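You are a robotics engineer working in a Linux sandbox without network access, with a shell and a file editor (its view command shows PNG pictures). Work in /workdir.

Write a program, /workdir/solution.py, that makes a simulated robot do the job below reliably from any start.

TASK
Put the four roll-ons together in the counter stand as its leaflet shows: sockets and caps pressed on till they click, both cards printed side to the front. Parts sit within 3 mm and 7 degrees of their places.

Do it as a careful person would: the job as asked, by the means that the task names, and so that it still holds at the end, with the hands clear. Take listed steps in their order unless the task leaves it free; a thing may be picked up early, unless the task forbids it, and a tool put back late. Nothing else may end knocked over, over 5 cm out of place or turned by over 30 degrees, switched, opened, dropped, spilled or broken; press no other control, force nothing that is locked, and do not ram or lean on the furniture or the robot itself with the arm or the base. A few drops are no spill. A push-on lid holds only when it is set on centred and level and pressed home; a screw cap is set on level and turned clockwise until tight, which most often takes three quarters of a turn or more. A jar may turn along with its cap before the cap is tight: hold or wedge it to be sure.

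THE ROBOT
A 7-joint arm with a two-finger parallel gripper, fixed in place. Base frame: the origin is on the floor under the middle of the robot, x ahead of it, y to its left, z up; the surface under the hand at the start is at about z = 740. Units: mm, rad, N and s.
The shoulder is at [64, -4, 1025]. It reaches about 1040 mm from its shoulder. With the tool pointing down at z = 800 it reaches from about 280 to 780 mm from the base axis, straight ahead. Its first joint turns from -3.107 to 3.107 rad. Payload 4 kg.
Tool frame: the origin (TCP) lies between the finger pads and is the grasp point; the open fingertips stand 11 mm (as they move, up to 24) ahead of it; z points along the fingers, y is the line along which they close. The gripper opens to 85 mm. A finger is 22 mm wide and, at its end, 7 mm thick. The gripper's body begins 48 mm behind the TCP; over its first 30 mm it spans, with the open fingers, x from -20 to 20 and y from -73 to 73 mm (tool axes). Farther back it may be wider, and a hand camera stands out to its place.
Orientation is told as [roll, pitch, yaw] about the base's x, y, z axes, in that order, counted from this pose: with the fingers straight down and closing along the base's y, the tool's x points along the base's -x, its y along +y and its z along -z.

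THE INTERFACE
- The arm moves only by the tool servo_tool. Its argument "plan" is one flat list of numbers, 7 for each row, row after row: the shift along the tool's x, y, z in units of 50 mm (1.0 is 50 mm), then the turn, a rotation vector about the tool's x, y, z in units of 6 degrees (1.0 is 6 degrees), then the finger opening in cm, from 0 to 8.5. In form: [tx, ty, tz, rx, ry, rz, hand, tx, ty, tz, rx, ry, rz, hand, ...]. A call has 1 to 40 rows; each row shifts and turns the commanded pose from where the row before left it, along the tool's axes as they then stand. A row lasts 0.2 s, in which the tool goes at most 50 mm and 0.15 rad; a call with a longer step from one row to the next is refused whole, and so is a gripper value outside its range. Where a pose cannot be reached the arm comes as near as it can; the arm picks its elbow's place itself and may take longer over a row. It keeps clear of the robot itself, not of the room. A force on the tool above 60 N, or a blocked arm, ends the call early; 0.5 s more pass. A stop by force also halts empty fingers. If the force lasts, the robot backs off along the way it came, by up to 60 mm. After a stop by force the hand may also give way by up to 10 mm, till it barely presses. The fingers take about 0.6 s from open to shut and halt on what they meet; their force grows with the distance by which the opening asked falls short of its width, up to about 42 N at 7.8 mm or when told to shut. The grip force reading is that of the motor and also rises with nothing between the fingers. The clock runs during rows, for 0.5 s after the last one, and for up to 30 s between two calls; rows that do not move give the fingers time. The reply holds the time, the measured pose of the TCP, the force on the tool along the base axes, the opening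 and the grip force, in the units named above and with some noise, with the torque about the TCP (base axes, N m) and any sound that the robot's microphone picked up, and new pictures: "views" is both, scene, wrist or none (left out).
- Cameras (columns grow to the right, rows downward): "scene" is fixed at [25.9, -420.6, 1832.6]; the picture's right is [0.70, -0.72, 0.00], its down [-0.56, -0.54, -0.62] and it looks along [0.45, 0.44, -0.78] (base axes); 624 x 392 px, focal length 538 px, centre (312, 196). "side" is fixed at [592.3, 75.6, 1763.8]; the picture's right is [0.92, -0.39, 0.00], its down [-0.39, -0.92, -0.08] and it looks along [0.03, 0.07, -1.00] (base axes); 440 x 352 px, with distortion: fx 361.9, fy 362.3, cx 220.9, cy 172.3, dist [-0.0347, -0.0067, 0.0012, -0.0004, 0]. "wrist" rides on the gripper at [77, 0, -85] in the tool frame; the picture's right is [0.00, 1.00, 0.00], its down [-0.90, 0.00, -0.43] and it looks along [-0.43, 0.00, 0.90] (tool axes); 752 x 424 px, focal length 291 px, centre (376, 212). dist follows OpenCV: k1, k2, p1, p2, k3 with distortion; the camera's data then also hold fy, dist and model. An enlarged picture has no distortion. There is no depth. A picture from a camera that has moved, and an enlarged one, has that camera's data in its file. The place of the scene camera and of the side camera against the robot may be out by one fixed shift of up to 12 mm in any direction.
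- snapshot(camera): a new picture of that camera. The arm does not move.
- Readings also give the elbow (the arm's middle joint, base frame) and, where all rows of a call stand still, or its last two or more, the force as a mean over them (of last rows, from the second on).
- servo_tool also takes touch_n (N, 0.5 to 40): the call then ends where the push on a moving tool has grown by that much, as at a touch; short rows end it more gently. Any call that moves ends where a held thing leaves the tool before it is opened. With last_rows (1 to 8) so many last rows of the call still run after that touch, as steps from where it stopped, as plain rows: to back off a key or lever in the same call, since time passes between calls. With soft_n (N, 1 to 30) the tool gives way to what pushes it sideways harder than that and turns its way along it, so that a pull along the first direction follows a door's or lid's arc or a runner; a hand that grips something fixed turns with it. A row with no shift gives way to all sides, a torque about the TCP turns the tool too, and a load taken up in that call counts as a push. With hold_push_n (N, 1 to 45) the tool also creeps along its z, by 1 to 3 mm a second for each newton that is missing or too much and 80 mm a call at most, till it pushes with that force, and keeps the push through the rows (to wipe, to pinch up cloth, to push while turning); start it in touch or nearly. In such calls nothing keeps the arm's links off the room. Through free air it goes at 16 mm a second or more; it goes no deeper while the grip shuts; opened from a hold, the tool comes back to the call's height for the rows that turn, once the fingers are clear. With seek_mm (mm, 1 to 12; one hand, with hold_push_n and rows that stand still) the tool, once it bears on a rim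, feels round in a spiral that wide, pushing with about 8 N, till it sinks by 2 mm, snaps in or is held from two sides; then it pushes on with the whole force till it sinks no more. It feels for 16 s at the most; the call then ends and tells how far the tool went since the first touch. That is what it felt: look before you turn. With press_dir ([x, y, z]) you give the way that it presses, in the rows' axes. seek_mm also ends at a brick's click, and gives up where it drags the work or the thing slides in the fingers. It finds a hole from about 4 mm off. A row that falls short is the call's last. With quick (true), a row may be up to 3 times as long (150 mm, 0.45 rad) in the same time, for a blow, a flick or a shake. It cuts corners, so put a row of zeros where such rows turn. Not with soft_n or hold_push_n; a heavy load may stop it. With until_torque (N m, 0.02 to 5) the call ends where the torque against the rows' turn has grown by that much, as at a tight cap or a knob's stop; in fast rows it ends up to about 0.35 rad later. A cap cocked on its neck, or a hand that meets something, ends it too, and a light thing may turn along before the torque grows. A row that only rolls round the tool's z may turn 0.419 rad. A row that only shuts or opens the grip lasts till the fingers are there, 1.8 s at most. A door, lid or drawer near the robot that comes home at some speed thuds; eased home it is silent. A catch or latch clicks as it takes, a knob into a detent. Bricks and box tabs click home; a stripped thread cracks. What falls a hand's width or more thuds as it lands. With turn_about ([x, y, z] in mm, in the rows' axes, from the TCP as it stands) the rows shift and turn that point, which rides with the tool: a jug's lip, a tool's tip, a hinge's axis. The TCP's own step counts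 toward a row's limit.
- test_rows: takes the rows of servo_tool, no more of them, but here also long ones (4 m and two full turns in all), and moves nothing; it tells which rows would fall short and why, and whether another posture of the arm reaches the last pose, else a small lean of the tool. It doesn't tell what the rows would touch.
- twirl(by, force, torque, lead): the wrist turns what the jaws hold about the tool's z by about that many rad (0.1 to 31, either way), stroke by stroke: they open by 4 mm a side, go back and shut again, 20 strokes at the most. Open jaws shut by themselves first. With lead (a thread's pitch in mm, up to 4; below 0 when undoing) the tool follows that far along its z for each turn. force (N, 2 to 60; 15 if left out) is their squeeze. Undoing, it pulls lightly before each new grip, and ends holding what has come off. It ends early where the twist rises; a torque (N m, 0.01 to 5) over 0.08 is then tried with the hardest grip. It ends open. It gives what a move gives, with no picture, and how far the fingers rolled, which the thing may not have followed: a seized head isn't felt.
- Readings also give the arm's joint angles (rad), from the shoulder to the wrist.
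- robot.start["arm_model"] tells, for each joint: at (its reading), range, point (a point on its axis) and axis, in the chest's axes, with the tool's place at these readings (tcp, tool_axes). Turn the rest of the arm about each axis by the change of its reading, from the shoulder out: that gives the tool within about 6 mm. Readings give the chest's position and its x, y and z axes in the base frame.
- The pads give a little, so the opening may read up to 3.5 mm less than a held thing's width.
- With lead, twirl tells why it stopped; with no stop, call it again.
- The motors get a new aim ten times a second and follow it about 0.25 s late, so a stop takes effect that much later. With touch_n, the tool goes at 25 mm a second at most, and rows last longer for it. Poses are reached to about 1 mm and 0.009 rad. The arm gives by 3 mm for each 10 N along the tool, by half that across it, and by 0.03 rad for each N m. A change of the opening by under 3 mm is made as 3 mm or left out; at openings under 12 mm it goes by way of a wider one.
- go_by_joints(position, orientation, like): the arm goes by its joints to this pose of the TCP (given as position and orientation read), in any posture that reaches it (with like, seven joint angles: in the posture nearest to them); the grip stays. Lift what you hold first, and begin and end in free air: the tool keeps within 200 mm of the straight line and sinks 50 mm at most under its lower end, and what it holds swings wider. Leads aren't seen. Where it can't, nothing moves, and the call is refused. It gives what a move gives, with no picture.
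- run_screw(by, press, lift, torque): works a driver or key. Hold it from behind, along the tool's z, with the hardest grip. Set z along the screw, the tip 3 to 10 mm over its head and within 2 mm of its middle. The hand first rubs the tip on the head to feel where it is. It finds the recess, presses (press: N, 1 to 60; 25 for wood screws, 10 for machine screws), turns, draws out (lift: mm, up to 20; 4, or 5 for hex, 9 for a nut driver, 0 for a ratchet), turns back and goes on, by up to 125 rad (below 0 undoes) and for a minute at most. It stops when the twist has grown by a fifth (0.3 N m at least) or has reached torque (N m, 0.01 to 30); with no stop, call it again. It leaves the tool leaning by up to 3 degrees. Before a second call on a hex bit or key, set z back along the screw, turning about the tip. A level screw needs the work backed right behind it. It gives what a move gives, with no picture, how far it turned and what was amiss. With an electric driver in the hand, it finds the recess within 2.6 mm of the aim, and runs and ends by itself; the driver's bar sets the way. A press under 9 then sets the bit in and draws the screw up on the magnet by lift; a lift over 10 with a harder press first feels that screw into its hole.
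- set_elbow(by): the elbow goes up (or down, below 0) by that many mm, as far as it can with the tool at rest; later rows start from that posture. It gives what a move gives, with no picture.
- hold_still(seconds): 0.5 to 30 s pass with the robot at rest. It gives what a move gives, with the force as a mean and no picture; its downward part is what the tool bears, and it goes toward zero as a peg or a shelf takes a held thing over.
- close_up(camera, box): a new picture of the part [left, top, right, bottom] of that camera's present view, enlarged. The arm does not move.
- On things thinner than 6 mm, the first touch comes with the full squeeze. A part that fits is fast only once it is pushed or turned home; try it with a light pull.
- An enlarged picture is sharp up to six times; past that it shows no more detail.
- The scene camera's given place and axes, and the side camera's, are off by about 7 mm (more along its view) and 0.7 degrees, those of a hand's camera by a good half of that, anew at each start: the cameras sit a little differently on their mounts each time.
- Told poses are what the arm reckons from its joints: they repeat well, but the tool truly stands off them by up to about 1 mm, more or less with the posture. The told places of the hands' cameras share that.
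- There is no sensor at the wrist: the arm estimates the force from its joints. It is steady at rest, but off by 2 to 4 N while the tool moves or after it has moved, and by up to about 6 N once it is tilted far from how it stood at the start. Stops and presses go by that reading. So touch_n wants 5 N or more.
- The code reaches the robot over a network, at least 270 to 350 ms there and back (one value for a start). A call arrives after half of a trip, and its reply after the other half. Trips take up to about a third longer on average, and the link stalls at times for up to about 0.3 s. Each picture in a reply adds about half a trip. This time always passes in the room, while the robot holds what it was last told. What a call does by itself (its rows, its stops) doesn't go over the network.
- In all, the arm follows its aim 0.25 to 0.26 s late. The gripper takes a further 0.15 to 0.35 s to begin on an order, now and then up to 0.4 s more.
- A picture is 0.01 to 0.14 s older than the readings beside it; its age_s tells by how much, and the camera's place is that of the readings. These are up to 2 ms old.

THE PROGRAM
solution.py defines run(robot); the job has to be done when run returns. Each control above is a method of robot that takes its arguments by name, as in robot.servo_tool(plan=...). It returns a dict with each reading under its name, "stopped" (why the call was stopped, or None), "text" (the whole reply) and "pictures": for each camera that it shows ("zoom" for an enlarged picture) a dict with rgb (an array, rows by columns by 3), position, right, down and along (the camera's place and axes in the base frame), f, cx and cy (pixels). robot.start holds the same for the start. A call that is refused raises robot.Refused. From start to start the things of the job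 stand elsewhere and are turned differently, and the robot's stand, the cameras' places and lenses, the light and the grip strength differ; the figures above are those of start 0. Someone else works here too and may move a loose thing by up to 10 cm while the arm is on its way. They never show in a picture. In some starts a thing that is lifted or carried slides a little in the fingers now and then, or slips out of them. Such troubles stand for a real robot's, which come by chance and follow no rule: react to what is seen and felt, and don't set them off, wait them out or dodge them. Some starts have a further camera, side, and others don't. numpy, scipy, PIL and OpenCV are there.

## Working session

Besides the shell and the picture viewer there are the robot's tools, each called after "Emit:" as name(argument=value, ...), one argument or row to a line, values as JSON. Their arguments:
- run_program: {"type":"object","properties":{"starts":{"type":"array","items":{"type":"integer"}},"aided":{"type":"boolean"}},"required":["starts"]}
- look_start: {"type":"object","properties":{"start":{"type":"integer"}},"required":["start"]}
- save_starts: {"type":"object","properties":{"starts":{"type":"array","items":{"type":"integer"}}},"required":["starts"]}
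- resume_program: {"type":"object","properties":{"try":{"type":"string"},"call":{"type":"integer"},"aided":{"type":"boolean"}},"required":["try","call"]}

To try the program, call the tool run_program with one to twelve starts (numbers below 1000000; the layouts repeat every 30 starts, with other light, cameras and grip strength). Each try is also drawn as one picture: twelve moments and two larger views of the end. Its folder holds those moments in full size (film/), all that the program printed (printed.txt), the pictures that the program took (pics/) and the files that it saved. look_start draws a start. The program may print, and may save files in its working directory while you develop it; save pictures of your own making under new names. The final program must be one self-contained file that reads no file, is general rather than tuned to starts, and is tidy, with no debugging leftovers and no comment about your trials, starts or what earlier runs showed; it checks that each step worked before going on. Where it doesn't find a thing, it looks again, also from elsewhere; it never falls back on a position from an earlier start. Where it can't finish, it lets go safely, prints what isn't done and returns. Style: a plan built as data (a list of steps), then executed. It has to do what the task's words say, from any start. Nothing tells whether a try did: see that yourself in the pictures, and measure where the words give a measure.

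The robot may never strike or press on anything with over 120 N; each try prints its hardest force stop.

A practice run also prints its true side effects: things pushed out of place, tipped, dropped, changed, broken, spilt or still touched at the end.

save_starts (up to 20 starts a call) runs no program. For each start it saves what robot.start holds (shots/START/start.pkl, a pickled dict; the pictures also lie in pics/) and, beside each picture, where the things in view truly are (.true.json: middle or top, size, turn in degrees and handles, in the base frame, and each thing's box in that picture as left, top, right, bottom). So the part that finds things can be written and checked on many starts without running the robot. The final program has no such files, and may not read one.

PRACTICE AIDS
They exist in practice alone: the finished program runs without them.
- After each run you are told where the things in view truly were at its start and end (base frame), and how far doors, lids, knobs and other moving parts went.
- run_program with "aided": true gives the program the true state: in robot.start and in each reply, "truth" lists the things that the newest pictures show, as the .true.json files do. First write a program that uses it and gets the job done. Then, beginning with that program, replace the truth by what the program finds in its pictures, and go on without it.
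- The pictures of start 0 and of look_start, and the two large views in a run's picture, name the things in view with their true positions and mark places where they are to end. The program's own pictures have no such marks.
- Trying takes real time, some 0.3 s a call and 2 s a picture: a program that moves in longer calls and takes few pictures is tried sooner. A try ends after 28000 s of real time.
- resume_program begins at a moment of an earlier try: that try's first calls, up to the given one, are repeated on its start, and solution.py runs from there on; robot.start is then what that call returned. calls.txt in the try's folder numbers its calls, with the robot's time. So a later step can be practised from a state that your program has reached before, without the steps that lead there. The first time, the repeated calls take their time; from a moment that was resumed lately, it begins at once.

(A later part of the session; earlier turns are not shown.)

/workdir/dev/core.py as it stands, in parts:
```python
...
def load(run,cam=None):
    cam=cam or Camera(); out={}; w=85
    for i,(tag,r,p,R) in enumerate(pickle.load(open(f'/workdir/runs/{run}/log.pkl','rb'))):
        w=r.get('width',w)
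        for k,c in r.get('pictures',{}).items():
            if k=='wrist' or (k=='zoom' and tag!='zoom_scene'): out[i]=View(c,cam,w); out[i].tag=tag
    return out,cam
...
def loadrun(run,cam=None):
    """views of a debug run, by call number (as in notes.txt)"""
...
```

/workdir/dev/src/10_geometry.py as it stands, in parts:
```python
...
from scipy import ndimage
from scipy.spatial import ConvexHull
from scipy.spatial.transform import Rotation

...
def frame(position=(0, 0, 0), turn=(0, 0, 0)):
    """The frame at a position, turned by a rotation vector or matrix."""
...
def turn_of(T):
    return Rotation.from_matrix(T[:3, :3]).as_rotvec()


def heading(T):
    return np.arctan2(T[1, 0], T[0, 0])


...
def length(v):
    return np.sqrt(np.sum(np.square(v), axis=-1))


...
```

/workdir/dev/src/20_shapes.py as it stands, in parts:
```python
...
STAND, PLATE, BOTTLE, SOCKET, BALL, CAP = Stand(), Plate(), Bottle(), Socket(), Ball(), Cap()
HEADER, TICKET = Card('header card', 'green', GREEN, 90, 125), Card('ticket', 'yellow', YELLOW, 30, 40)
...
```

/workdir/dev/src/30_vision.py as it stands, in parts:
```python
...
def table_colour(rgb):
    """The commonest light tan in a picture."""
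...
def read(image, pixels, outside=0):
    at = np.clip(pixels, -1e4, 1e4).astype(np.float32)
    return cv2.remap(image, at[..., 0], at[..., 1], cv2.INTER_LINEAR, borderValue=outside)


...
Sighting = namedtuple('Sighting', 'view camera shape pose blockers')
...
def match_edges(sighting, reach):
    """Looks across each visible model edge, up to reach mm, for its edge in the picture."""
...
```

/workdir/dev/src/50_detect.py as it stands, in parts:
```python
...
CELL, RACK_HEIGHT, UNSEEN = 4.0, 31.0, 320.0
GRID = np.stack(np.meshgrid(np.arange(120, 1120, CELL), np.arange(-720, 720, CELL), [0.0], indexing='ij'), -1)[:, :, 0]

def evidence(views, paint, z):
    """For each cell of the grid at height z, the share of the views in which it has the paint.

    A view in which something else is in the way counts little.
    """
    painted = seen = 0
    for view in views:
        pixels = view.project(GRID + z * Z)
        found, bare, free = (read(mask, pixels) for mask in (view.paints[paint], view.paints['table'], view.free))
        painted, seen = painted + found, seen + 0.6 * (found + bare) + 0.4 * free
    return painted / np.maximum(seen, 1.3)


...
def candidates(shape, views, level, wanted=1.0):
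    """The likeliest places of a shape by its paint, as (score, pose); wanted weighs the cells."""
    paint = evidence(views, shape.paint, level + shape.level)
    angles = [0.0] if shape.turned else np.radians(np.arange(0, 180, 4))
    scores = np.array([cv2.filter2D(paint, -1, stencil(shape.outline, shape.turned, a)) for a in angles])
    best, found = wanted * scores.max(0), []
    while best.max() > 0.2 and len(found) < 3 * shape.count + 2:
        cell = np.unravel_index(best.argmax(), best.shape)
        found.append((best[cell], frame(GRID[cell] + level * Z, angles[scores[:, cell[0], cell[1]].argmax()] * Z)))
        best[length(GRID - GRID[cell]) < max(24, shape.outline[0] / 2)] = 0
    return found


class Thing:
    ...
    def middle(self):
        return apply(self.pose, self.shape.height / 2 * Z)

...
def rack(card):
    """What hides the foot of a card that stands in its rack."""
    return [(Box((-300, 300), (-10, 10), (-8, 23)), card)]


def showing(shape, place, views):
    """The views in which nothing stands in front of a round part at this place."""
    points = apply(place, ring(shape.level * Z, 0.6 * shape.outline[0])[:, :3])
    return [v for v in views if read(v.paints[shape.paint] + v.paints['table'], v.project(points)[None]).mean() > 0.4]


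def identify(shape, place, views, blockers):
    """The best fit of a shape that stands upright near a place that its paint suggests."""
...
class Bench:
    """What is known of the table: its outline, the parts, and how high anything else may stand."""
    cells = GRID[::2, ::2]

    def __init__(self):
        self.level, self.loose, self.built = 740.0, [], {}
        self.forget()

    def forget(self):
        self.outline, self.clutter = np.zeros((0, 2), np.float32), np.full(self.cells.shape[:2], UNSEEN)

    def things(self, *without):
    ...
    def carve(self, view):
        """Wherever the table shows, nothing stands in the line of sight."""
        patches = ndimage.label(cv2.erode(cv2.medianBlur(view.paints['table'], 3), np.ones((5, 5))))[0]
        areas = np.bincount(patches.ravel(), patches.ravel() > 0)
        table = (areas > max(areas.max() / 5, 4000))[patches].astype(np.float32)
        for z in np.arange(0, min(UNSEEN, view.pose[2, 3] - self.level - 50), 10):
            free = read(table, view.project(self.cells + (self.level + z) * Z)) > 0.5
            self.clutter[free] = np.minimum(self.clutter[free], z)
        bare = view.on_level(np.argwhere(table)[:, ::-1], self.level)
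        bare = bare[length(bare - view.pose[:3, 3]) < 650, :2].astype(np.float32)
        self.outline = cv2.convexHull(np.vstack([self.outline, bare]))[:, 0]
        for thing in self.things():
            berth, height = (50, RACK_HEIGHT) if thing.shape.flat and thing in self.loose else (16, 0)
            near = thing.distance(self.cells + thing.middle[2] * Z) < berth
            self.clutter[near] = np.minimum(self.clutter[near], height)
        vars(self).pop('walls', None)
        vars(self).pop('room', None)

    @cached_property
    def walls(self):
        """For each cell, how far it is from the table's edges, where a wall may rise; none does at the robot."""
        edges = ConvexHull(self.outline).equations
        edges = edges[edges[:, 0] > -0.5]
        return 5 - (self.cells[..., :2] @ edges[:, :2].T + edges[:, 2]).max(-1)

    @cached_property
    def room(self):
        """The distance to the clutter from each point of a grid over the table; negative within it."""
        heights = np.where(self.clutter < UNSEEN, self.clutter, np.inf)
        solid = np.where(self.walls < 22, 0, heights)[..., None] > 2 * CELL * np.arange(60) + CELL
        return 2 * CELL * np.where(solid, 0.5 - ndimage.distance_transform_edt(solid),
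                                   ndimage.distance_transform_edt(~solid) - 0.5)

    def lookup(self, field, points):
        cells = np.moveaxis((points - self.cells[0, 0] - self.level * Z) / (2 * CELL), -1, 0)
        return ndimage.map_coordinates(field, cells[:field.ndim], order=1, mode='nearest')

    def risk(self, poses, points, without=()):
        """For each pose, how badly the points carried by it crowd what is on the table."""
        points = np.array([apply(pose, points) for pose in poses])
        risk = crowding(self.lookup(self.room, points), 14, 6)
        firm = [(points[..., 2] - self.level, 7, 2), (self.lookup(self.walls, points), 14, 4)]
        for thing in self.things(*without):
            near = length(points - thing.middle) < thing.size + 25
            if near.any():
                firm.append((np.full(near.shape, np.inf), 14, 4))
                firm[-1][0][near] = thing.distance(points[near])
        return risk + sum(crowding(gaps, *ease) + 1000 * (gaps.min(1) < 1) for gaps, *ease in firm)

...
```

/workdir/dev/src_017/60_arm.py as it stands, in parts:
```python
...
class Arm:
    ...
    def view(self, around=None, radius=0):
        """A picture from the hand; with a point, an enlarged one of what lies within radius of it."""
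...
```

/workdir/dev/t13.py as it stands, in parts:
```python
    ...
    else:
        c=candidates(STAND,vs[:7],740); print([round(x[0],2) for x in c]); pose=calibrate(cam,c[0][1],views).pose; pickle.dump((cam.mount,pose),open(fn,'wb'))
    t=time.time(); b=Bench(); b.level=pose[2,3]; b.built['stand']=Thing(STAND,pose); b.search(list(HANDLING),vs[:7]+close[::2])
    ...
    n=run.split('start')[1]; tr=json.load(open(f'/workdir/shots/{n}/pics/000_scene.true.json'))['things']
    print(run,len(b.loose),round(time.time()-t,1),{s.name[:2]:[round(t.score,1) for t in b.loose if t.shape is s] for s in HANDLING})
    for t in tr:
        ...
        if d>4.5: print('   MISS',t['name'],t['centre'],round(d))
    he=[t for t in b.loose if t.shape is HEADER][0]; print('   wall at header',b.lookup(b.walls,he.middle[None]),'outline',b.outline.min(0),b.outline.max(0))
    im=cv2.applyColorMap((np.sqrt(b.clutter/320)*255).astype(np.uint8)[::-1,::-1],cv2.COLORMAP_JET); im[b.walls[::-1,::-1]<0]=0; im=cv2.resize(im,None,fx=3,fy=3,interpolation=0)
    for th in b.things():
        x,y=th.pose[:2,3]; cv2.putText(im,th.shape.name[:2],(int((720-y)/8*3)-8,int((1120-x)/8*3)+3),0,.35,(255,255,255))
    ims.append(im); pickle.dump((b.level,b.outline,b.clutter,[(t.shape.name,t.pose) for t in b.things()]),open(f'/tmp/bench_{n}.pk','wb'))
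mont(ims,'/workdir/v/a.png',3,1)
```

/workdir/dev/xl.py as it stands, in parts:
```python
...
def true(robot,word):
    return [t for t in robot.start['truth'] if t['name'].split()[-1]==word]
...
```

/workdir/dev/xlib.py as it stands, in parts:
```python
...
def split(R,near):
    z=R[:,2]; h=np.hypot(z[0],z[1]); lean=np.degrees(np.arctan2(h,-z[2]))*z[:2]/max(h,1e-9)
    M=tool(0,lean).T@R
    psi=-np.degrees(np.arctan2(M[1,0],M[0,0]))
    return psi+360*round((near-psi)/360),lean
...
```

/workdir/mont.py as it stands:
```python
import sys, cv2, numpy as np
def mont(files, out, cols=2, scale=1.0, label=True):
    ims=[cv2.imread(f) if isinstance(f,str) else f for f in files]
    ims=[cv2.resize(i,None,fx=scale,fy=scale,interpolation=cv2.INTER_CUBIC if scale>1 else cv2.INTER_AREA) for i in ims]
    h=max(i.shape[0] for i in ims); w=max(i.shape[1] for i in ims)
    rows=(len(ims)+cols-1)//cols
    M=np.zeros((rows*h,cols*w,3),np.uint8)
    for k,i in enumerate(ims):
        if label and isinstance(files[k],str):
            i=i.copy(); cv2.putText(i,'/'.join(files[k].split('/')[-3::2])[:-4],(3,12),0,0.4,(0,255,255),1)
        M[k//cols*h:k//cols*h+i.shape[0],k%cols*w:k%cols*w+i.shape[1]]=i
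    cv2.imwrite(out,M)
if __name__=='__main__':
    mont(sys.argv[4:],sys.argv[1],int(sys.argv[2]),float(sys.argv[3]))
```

View /workdir/v/a.png

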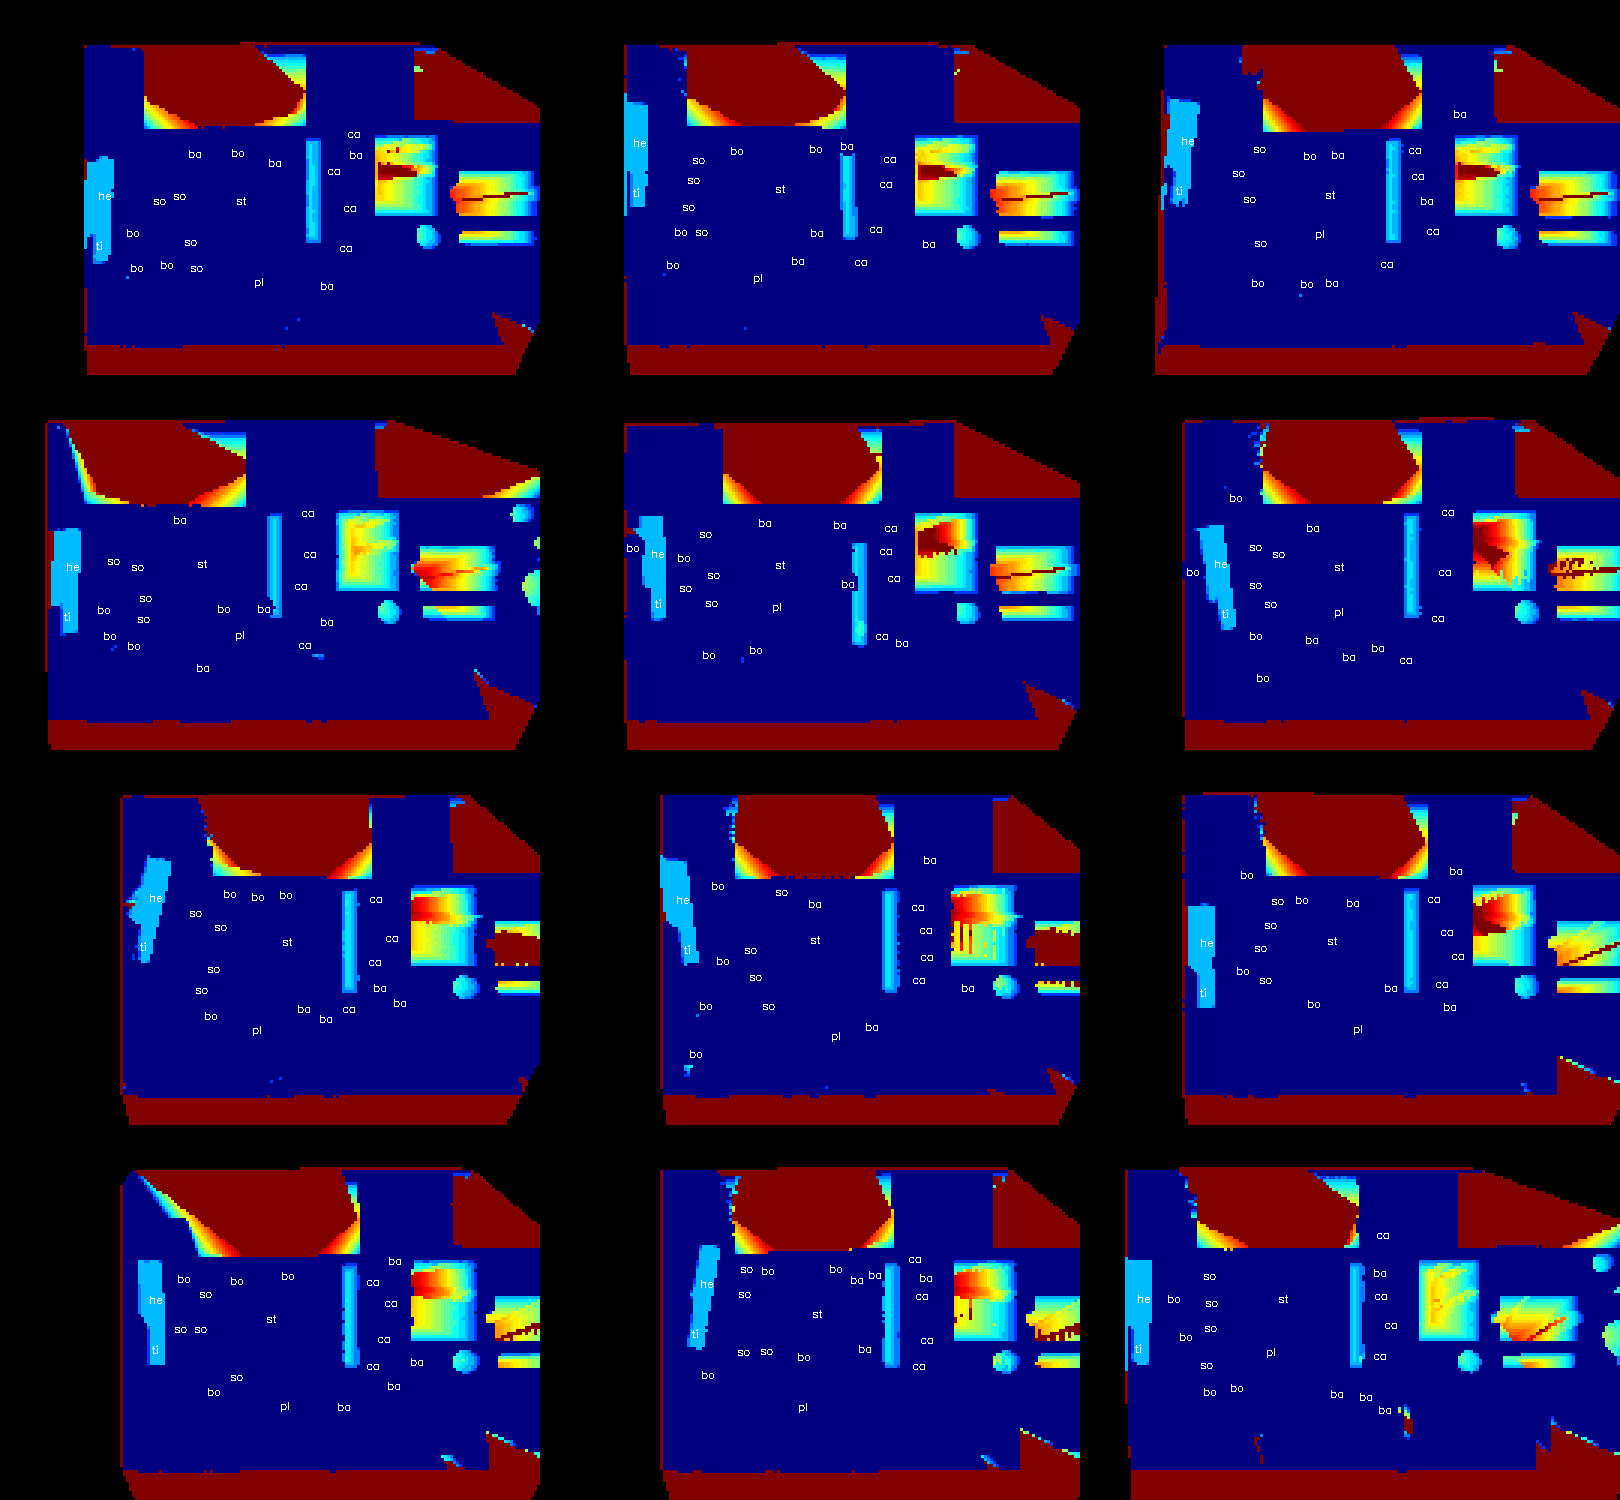

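```bash
cd /workdir/dev; python3 - <<'E'
p='/workdir/dev/src/50_detect.py'; s=open(p).read()
s=s.replace('''        self.outline, self.clutter = np.zeros((0, 2), np.float32), np.full(self.cells.shape[:2], UNSEEN)
''','''        self.extents, self.clutter = [], np.full(self.cells.shape[:2], UNSEEN)
''')
s=s.replace('''        bare = bare[length(bare - view.pose[:3, 3]) < 650, :2].astype(np.float32)
        self.outline = cv2.convexHull(np.vstack([self.outline, bare]))[:, 0]
''','''        self.extents.append((bare[length(bare - view.pose[:3, 3]) < 650] @ self.sides.T).max(0, initial=0))
''')
s=s.replace('''        vars(self).pop('walls', None)
        vars(self).pop('room', None)

    @cached_property
    def walls(self):
        """For each cell, how far it is from the table's edges, where a wall may rise; none does at the robot."""
        edges = ConvexHull(self.outline).equations
        edges = edges[edges[:, 0] > -0.5]
        return 5 - (self.cells[..., :2] @ edges[:, :2].T + edges[:, 2]).max(-1)
''','''        self.edges = np.array([np.percentile(e[e > e.max() - 40], 70) for e in np.transpose(self.extents)])
        vars(self).pop('room', None)

    def from_walls(self, points):
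        """The distance from the walls that may rise just behind the table's edges."""
        return (self.edges + 5 - points @ self.sides.T).min(-1)
''')
s=s.replace("np.where(self.walls < 22, 0, heights)","np.where(self.from_walls(self.cells) < 22, 0, heights)")
s=s.replace('''    def lookup(self, field, points):
        cells = np.moveaxis((points - self.cells[0, 0] - self.level * Z) / (2 * CELL), -1, 0)
        return ndimage.map_coordinates(field, cells[:field.ndim], order=1, mode='nearest')
''','''    def from_clutter(self, points):
        cells = np.moveaxis((points - self.cells[0, 0] - self.level * Z) / (2 * CELL), -1, 0)
        return ndimage.map_coordinates(self.room, cells, order=1, mode='nearest')
''')
s=s.replace("self.lookup(self.room, points)","self.from_clutter(points)").replace("self.lookup(self.walls, points)","self.from_walls(points)")
s=s.replace("    cells = GRID[::2, ::2]\n","    cells, sides = GRID[::2, ::2], np.array([Y, X, -Y])\n")
s=s.replace("its outline, the parts","its edges, the parts")
open(p,'w').write(s)
p='/workdir/dev/src/10_geometry.py'; s=open(p).read()
s=s.replace("from scipy.spatial import ConvexHull\n","")
open(p,'w').write(s)
p='/workdir/dev/t13.py'; s=open(p).read()
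s=s.replace("b.lookup(b.walls,he.middle[None]),'outline',b.outline.min(0),b.outline.max(0)","b.from_walls(he.middle),b.edges").replace("b.walls[::-1,::-1]","b.from_walls(b.cells)[::-1,::-1]").replace("b.outline,","b.edges,").replace("round(t.score,1)","round(float(t.score),1)").replace("round(x[0],2)","round(float(x[0]),2)")
open(p,'w').write(s)
E
cat > t14.py <<'E'
from core import *
def get(run):
    V,cam=loadrun(run); vs=list(V.values())[:13]; cam.table_colour=table_colour(vs[0].rgb); cam.mount,pose=pickle.load(open(f'/tmp/cal_{run}.pk','rb')); return vs[:7]+vs[7::2],pose
vs,pose=get('017_start7')
for sc,pl in candidates(BOTTLE,vs,740):
    f=identify(BOTTLE,pl,vs,[]); print(round(sc,2),pl[:2,3],f.pose[:2,3],round(f.share,2),f.seen,len(showing(BOTTLE,pl,vs)))
pl=frame((934,275,740)); f=identify(BOTTLE,pl,vs,[]);print(f.pose[:2,3],round(f.share,2),f.seen,len(showing(BOTTLE,pl,vs)))
for run in ('016_start6','017_start1','017_start9'):
  vs,pose=get(run)
  for sc,pl in candidates(HEADER,vs,740):
    f=identify(HEADER,pl,vs,[]); print(run,round(sc,2),pl[:2,3],f.pose[:2,3],round(np.degrees(heading(f.pose))),round(f.share,2),f.seen)
E
python3 t14.py
```

```text
0.9 [368. 240.] [364.72  241.668] 0.69 418 2
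0.88 [360. 112.] [360.794 111.858] 0.72 1127 6
0.87 [700. 100.] [703.033 101.971] 0.62 1237 7
0.65 [ 660. -368.] [ 657.693 -373.59 ] 0.17 626 3
0.59 [224. 132.] [234.753 133.019] 0.11 570 3
0.55 [228. -84.] [235.679 -88.276] 0.14 218 1
0.55 [ 720. -348.] [ 723.119 -349.779] 0.12 440 2
0.51 [ 192. -220.] [ 188.889 -221.219] 0.04 155 1
0.48 [224. -60.] [213.741 -59.963] 0.1 219 1
0.47 [228. 108.] [232.905 103.767] 0.13 402 2
0.47 [228. -36.] [235.704 -37.115] 0.09 216 1
0.46 [224. 224.] [220.603 228.961] 0.07 216 1
0.45 [224. 196.] [235.527 200.014] 0.09 218 1
0.45 [120.  92.] [120.  92.] 0.0 189 1
[934.683 274.268] 0.65 205 1
016_start6 0.62 [664. 576.] [654.323 544.642] 178 0.95 148
016_start6 0.55 [644. 532.] [645.468 526.964] 171 0.33 167
016_start6 0.49 [648. 480.] [631.633 487.014] -2 0.25 291
016_start6 0.49 [712. 572.] [656.076 556.943] 178 0.67 344
016_start6 0.46 [616. 580.] [654.328 544.652] 178 0.95 148
017_start1 0.52 [560. 464.] [595.184 439.937] -3 0.61 664
017_start1 0.44 [596. 432.] [595.462 435.977] 177 0.93 292
017_start1 0.43 [632. 460.] [595.478 436.07 ] 177 0.94 293
017_start1 0.41 [868.  88.] [858.784  67.476] 81 0.16 406
017_start1 0.4 [516. 444.] [498.342 458.379] 99 0.16 332
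017_start9 0.47 [ 856. -116.] [ 857.494 -109.136] 87 0.14 346
017_start9 0.46 [640. 400.] [642.128 402.783] 2 0.87 330
017_start9 0.44 [524.  92.] [522.062  97.126] 90 0.1 821
017_start9 0.43 [864. -68.] [848.174 -78.304] 84 0.17 351
017_start9 0.41 [524.  40.] [525.018  34.573] 88 0.1 877
```

```bash
cd /workdir/dev; python3 - <<'E'
p='/workdir/dev/src/50_detect.py'; s=open(p).read()
s=s.replace('''def evidence(views, paint, z):
    """For each cell of the grid at height z, the share of the views in which it has the paint.

    A view in which something else is in the way counts little.
    """''','''def evidence(views, paint, z, excuse):
    """For each cell of the grid at height z, the share of the views in which it has the paint.

    A view in which something else is in the way is excused by that much.
    """''')
s=s.replace("seen + 0.6 * (found + bare) + 0.4 * free","seen + excuse * (found + bare) + (1 - excuse) * free")
s=s.replace("level + shape.level)\n    angles","level + shape.level, 0.6 * shape.turned)\n    angles").replace("3 * shape.count + 2","7 * shape.count - 2")
open(p,'w').write(s)
E
cat > t15.py <<'E'
from core import *
exec(open('t14.py').read().split('vs,pose=get')[0])
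vs,pose=get('017_start7')
for k,(sc,pl) in enumerate(candidates(BOTTLE,vs,740)):
    if length(pl[:2,3]-(934,275))<30: print(k,sc,pl[:2,3])
for run in ('016_start6','017_start1','017_start9'):
  vs,pose=get(run)
  print([ (t['centre'],t['yaw'],t['tilt']) for t in json.load(open(f'/workdir/shots/{run.split("start")[1]}/pics/000_scene.true.json'))['things'] if 'header' in t['name']])
  for sc,pl in candidates(HEADER,vs,740):
    f=identify(HEADER,pl,vs,[]); print(run,round(sc,2),pl[:2,3],f.pose[:2,3],np.degrees(turn_of(frame(turn=-heading(f.pose)*Z)@f.pose)),round(np.degrees(heading(f.pose))),round(f.share,2),f.seen,[len(match_edges(Sighting(v,v.pose,HEADER,f.pose,v.hand+rack(f.pose)),1).weight) for v in vs])
E
python3 t15.py
```

```text
15 0.43516964 [928. 276.]
[([654.0, 549.0, 810.0], -2.0, 2)]
016_start6 0.63 [664. 576.] [654.323 544.642] [ 2.93   0.007 -0.   ] 178 0.95 148 [3, 0, 0, 65, 80, 0, 0, 0, 0, 0]
016_start6 0.55 [644. 532.] [645.468 526.964] [-0.4   -0.064 -0.   ] 171 0.33 167 [13, 0, 0, 68, 79, 8, 0, 0, 0, 0]
016_start6 0.5 [712. 572.] [656.076 556.943] [-2.585  0.084  0.002] 178 0.67 344 [0, 0, 0, 65, 81, 0, 0, 0, 0, 0]
016_start6 0.48 [648. 480.] [631.633 487.014] [ 0.648  0.011 -0.   ] -2 0.25 291 [34, 0, 12, 73, 141, 30, 0, 0, 0, 0]
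016_start6 0.47 [616. 580.] [654.328 544.652] [ 2.925  0.007 -0.   ] 178 0.95 148 [3, 0, 0, 65, 80, 0, 0, 0, 0, 0]
[([596.0, 438.0, 810.0], -3.0, 2)]
017_start1 0.54 [592. 464.] [595.343 439.917] [ 0.749  0.034 -0.   ] 177 0.61 661 [58, 0, 15, 88, 92, 39, 0, 0, 0, 0]
017_start1 0.47 [640. 460.] [595.375 439.696] [ 0.797  0.036 -0.   ] 177 0.62 571 [58, 0, 15, 88, 92, 39, 0, 0, 0, 0]
017_start1 0.45 [544. 464.] [595.18  439.944] [-0.749  0.114  0.001] -3 0.61 666 [58, 0, 15, 88, 92, 39, 0, 0, 0, 0]
017_start1 0.36 [604. 420.] [594.38  424.524] [ 2.416  0.092 -0.002] 170 0.43 310 [64, 0, 17, 88, 96, 45, 0, 0, 0, 0]
017_start1 0.33 [520. 424.] [527.693 423.842] [-2.992  0.042  0.001] 110 0.12 430 [87, 0, 46, 141, 79, 59, 0, 0, 11, 7]
[([643.0, 406.0, 810.0], 2.0, 2)]
017_start9 0.57 [640. 400.] [642.128 402.783] [-2.087  0.03   0.001] 2 0.87 330 [60, 0, 15, 68, 141, 46, 0, 0, 0, 0]
017_start9 0.43 [524.  96.] [522.076 101.969] [ 3.392 -0.032  0.001] 90 0.1 822 [141, 44, 141, 200, 23, 88, 0, 41, 34, 108]
017_start9 0.39 [524.  40.] [525.018  34.573] [ 0.567  0.004 -0.   ] 88 0.1 877 [142, 74, 142, 98, 25, 140, 14, 97, 38, 48]
017_start9 0.37 [688. 400.] [642.18  402.764] [-2.096 -0.026 -0.   ] 2 0.87 330 [60, 0, 15, 68, 141, 46, 0, 0, 0, 0]
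017_start9 0.36 [796. -84.] [775.122 -92.226] [ 2.283 -0.044  0.001] 91 0.26 448 [43, 0, 0, 0, 46, 141, 140, 27, 31, 20]
```

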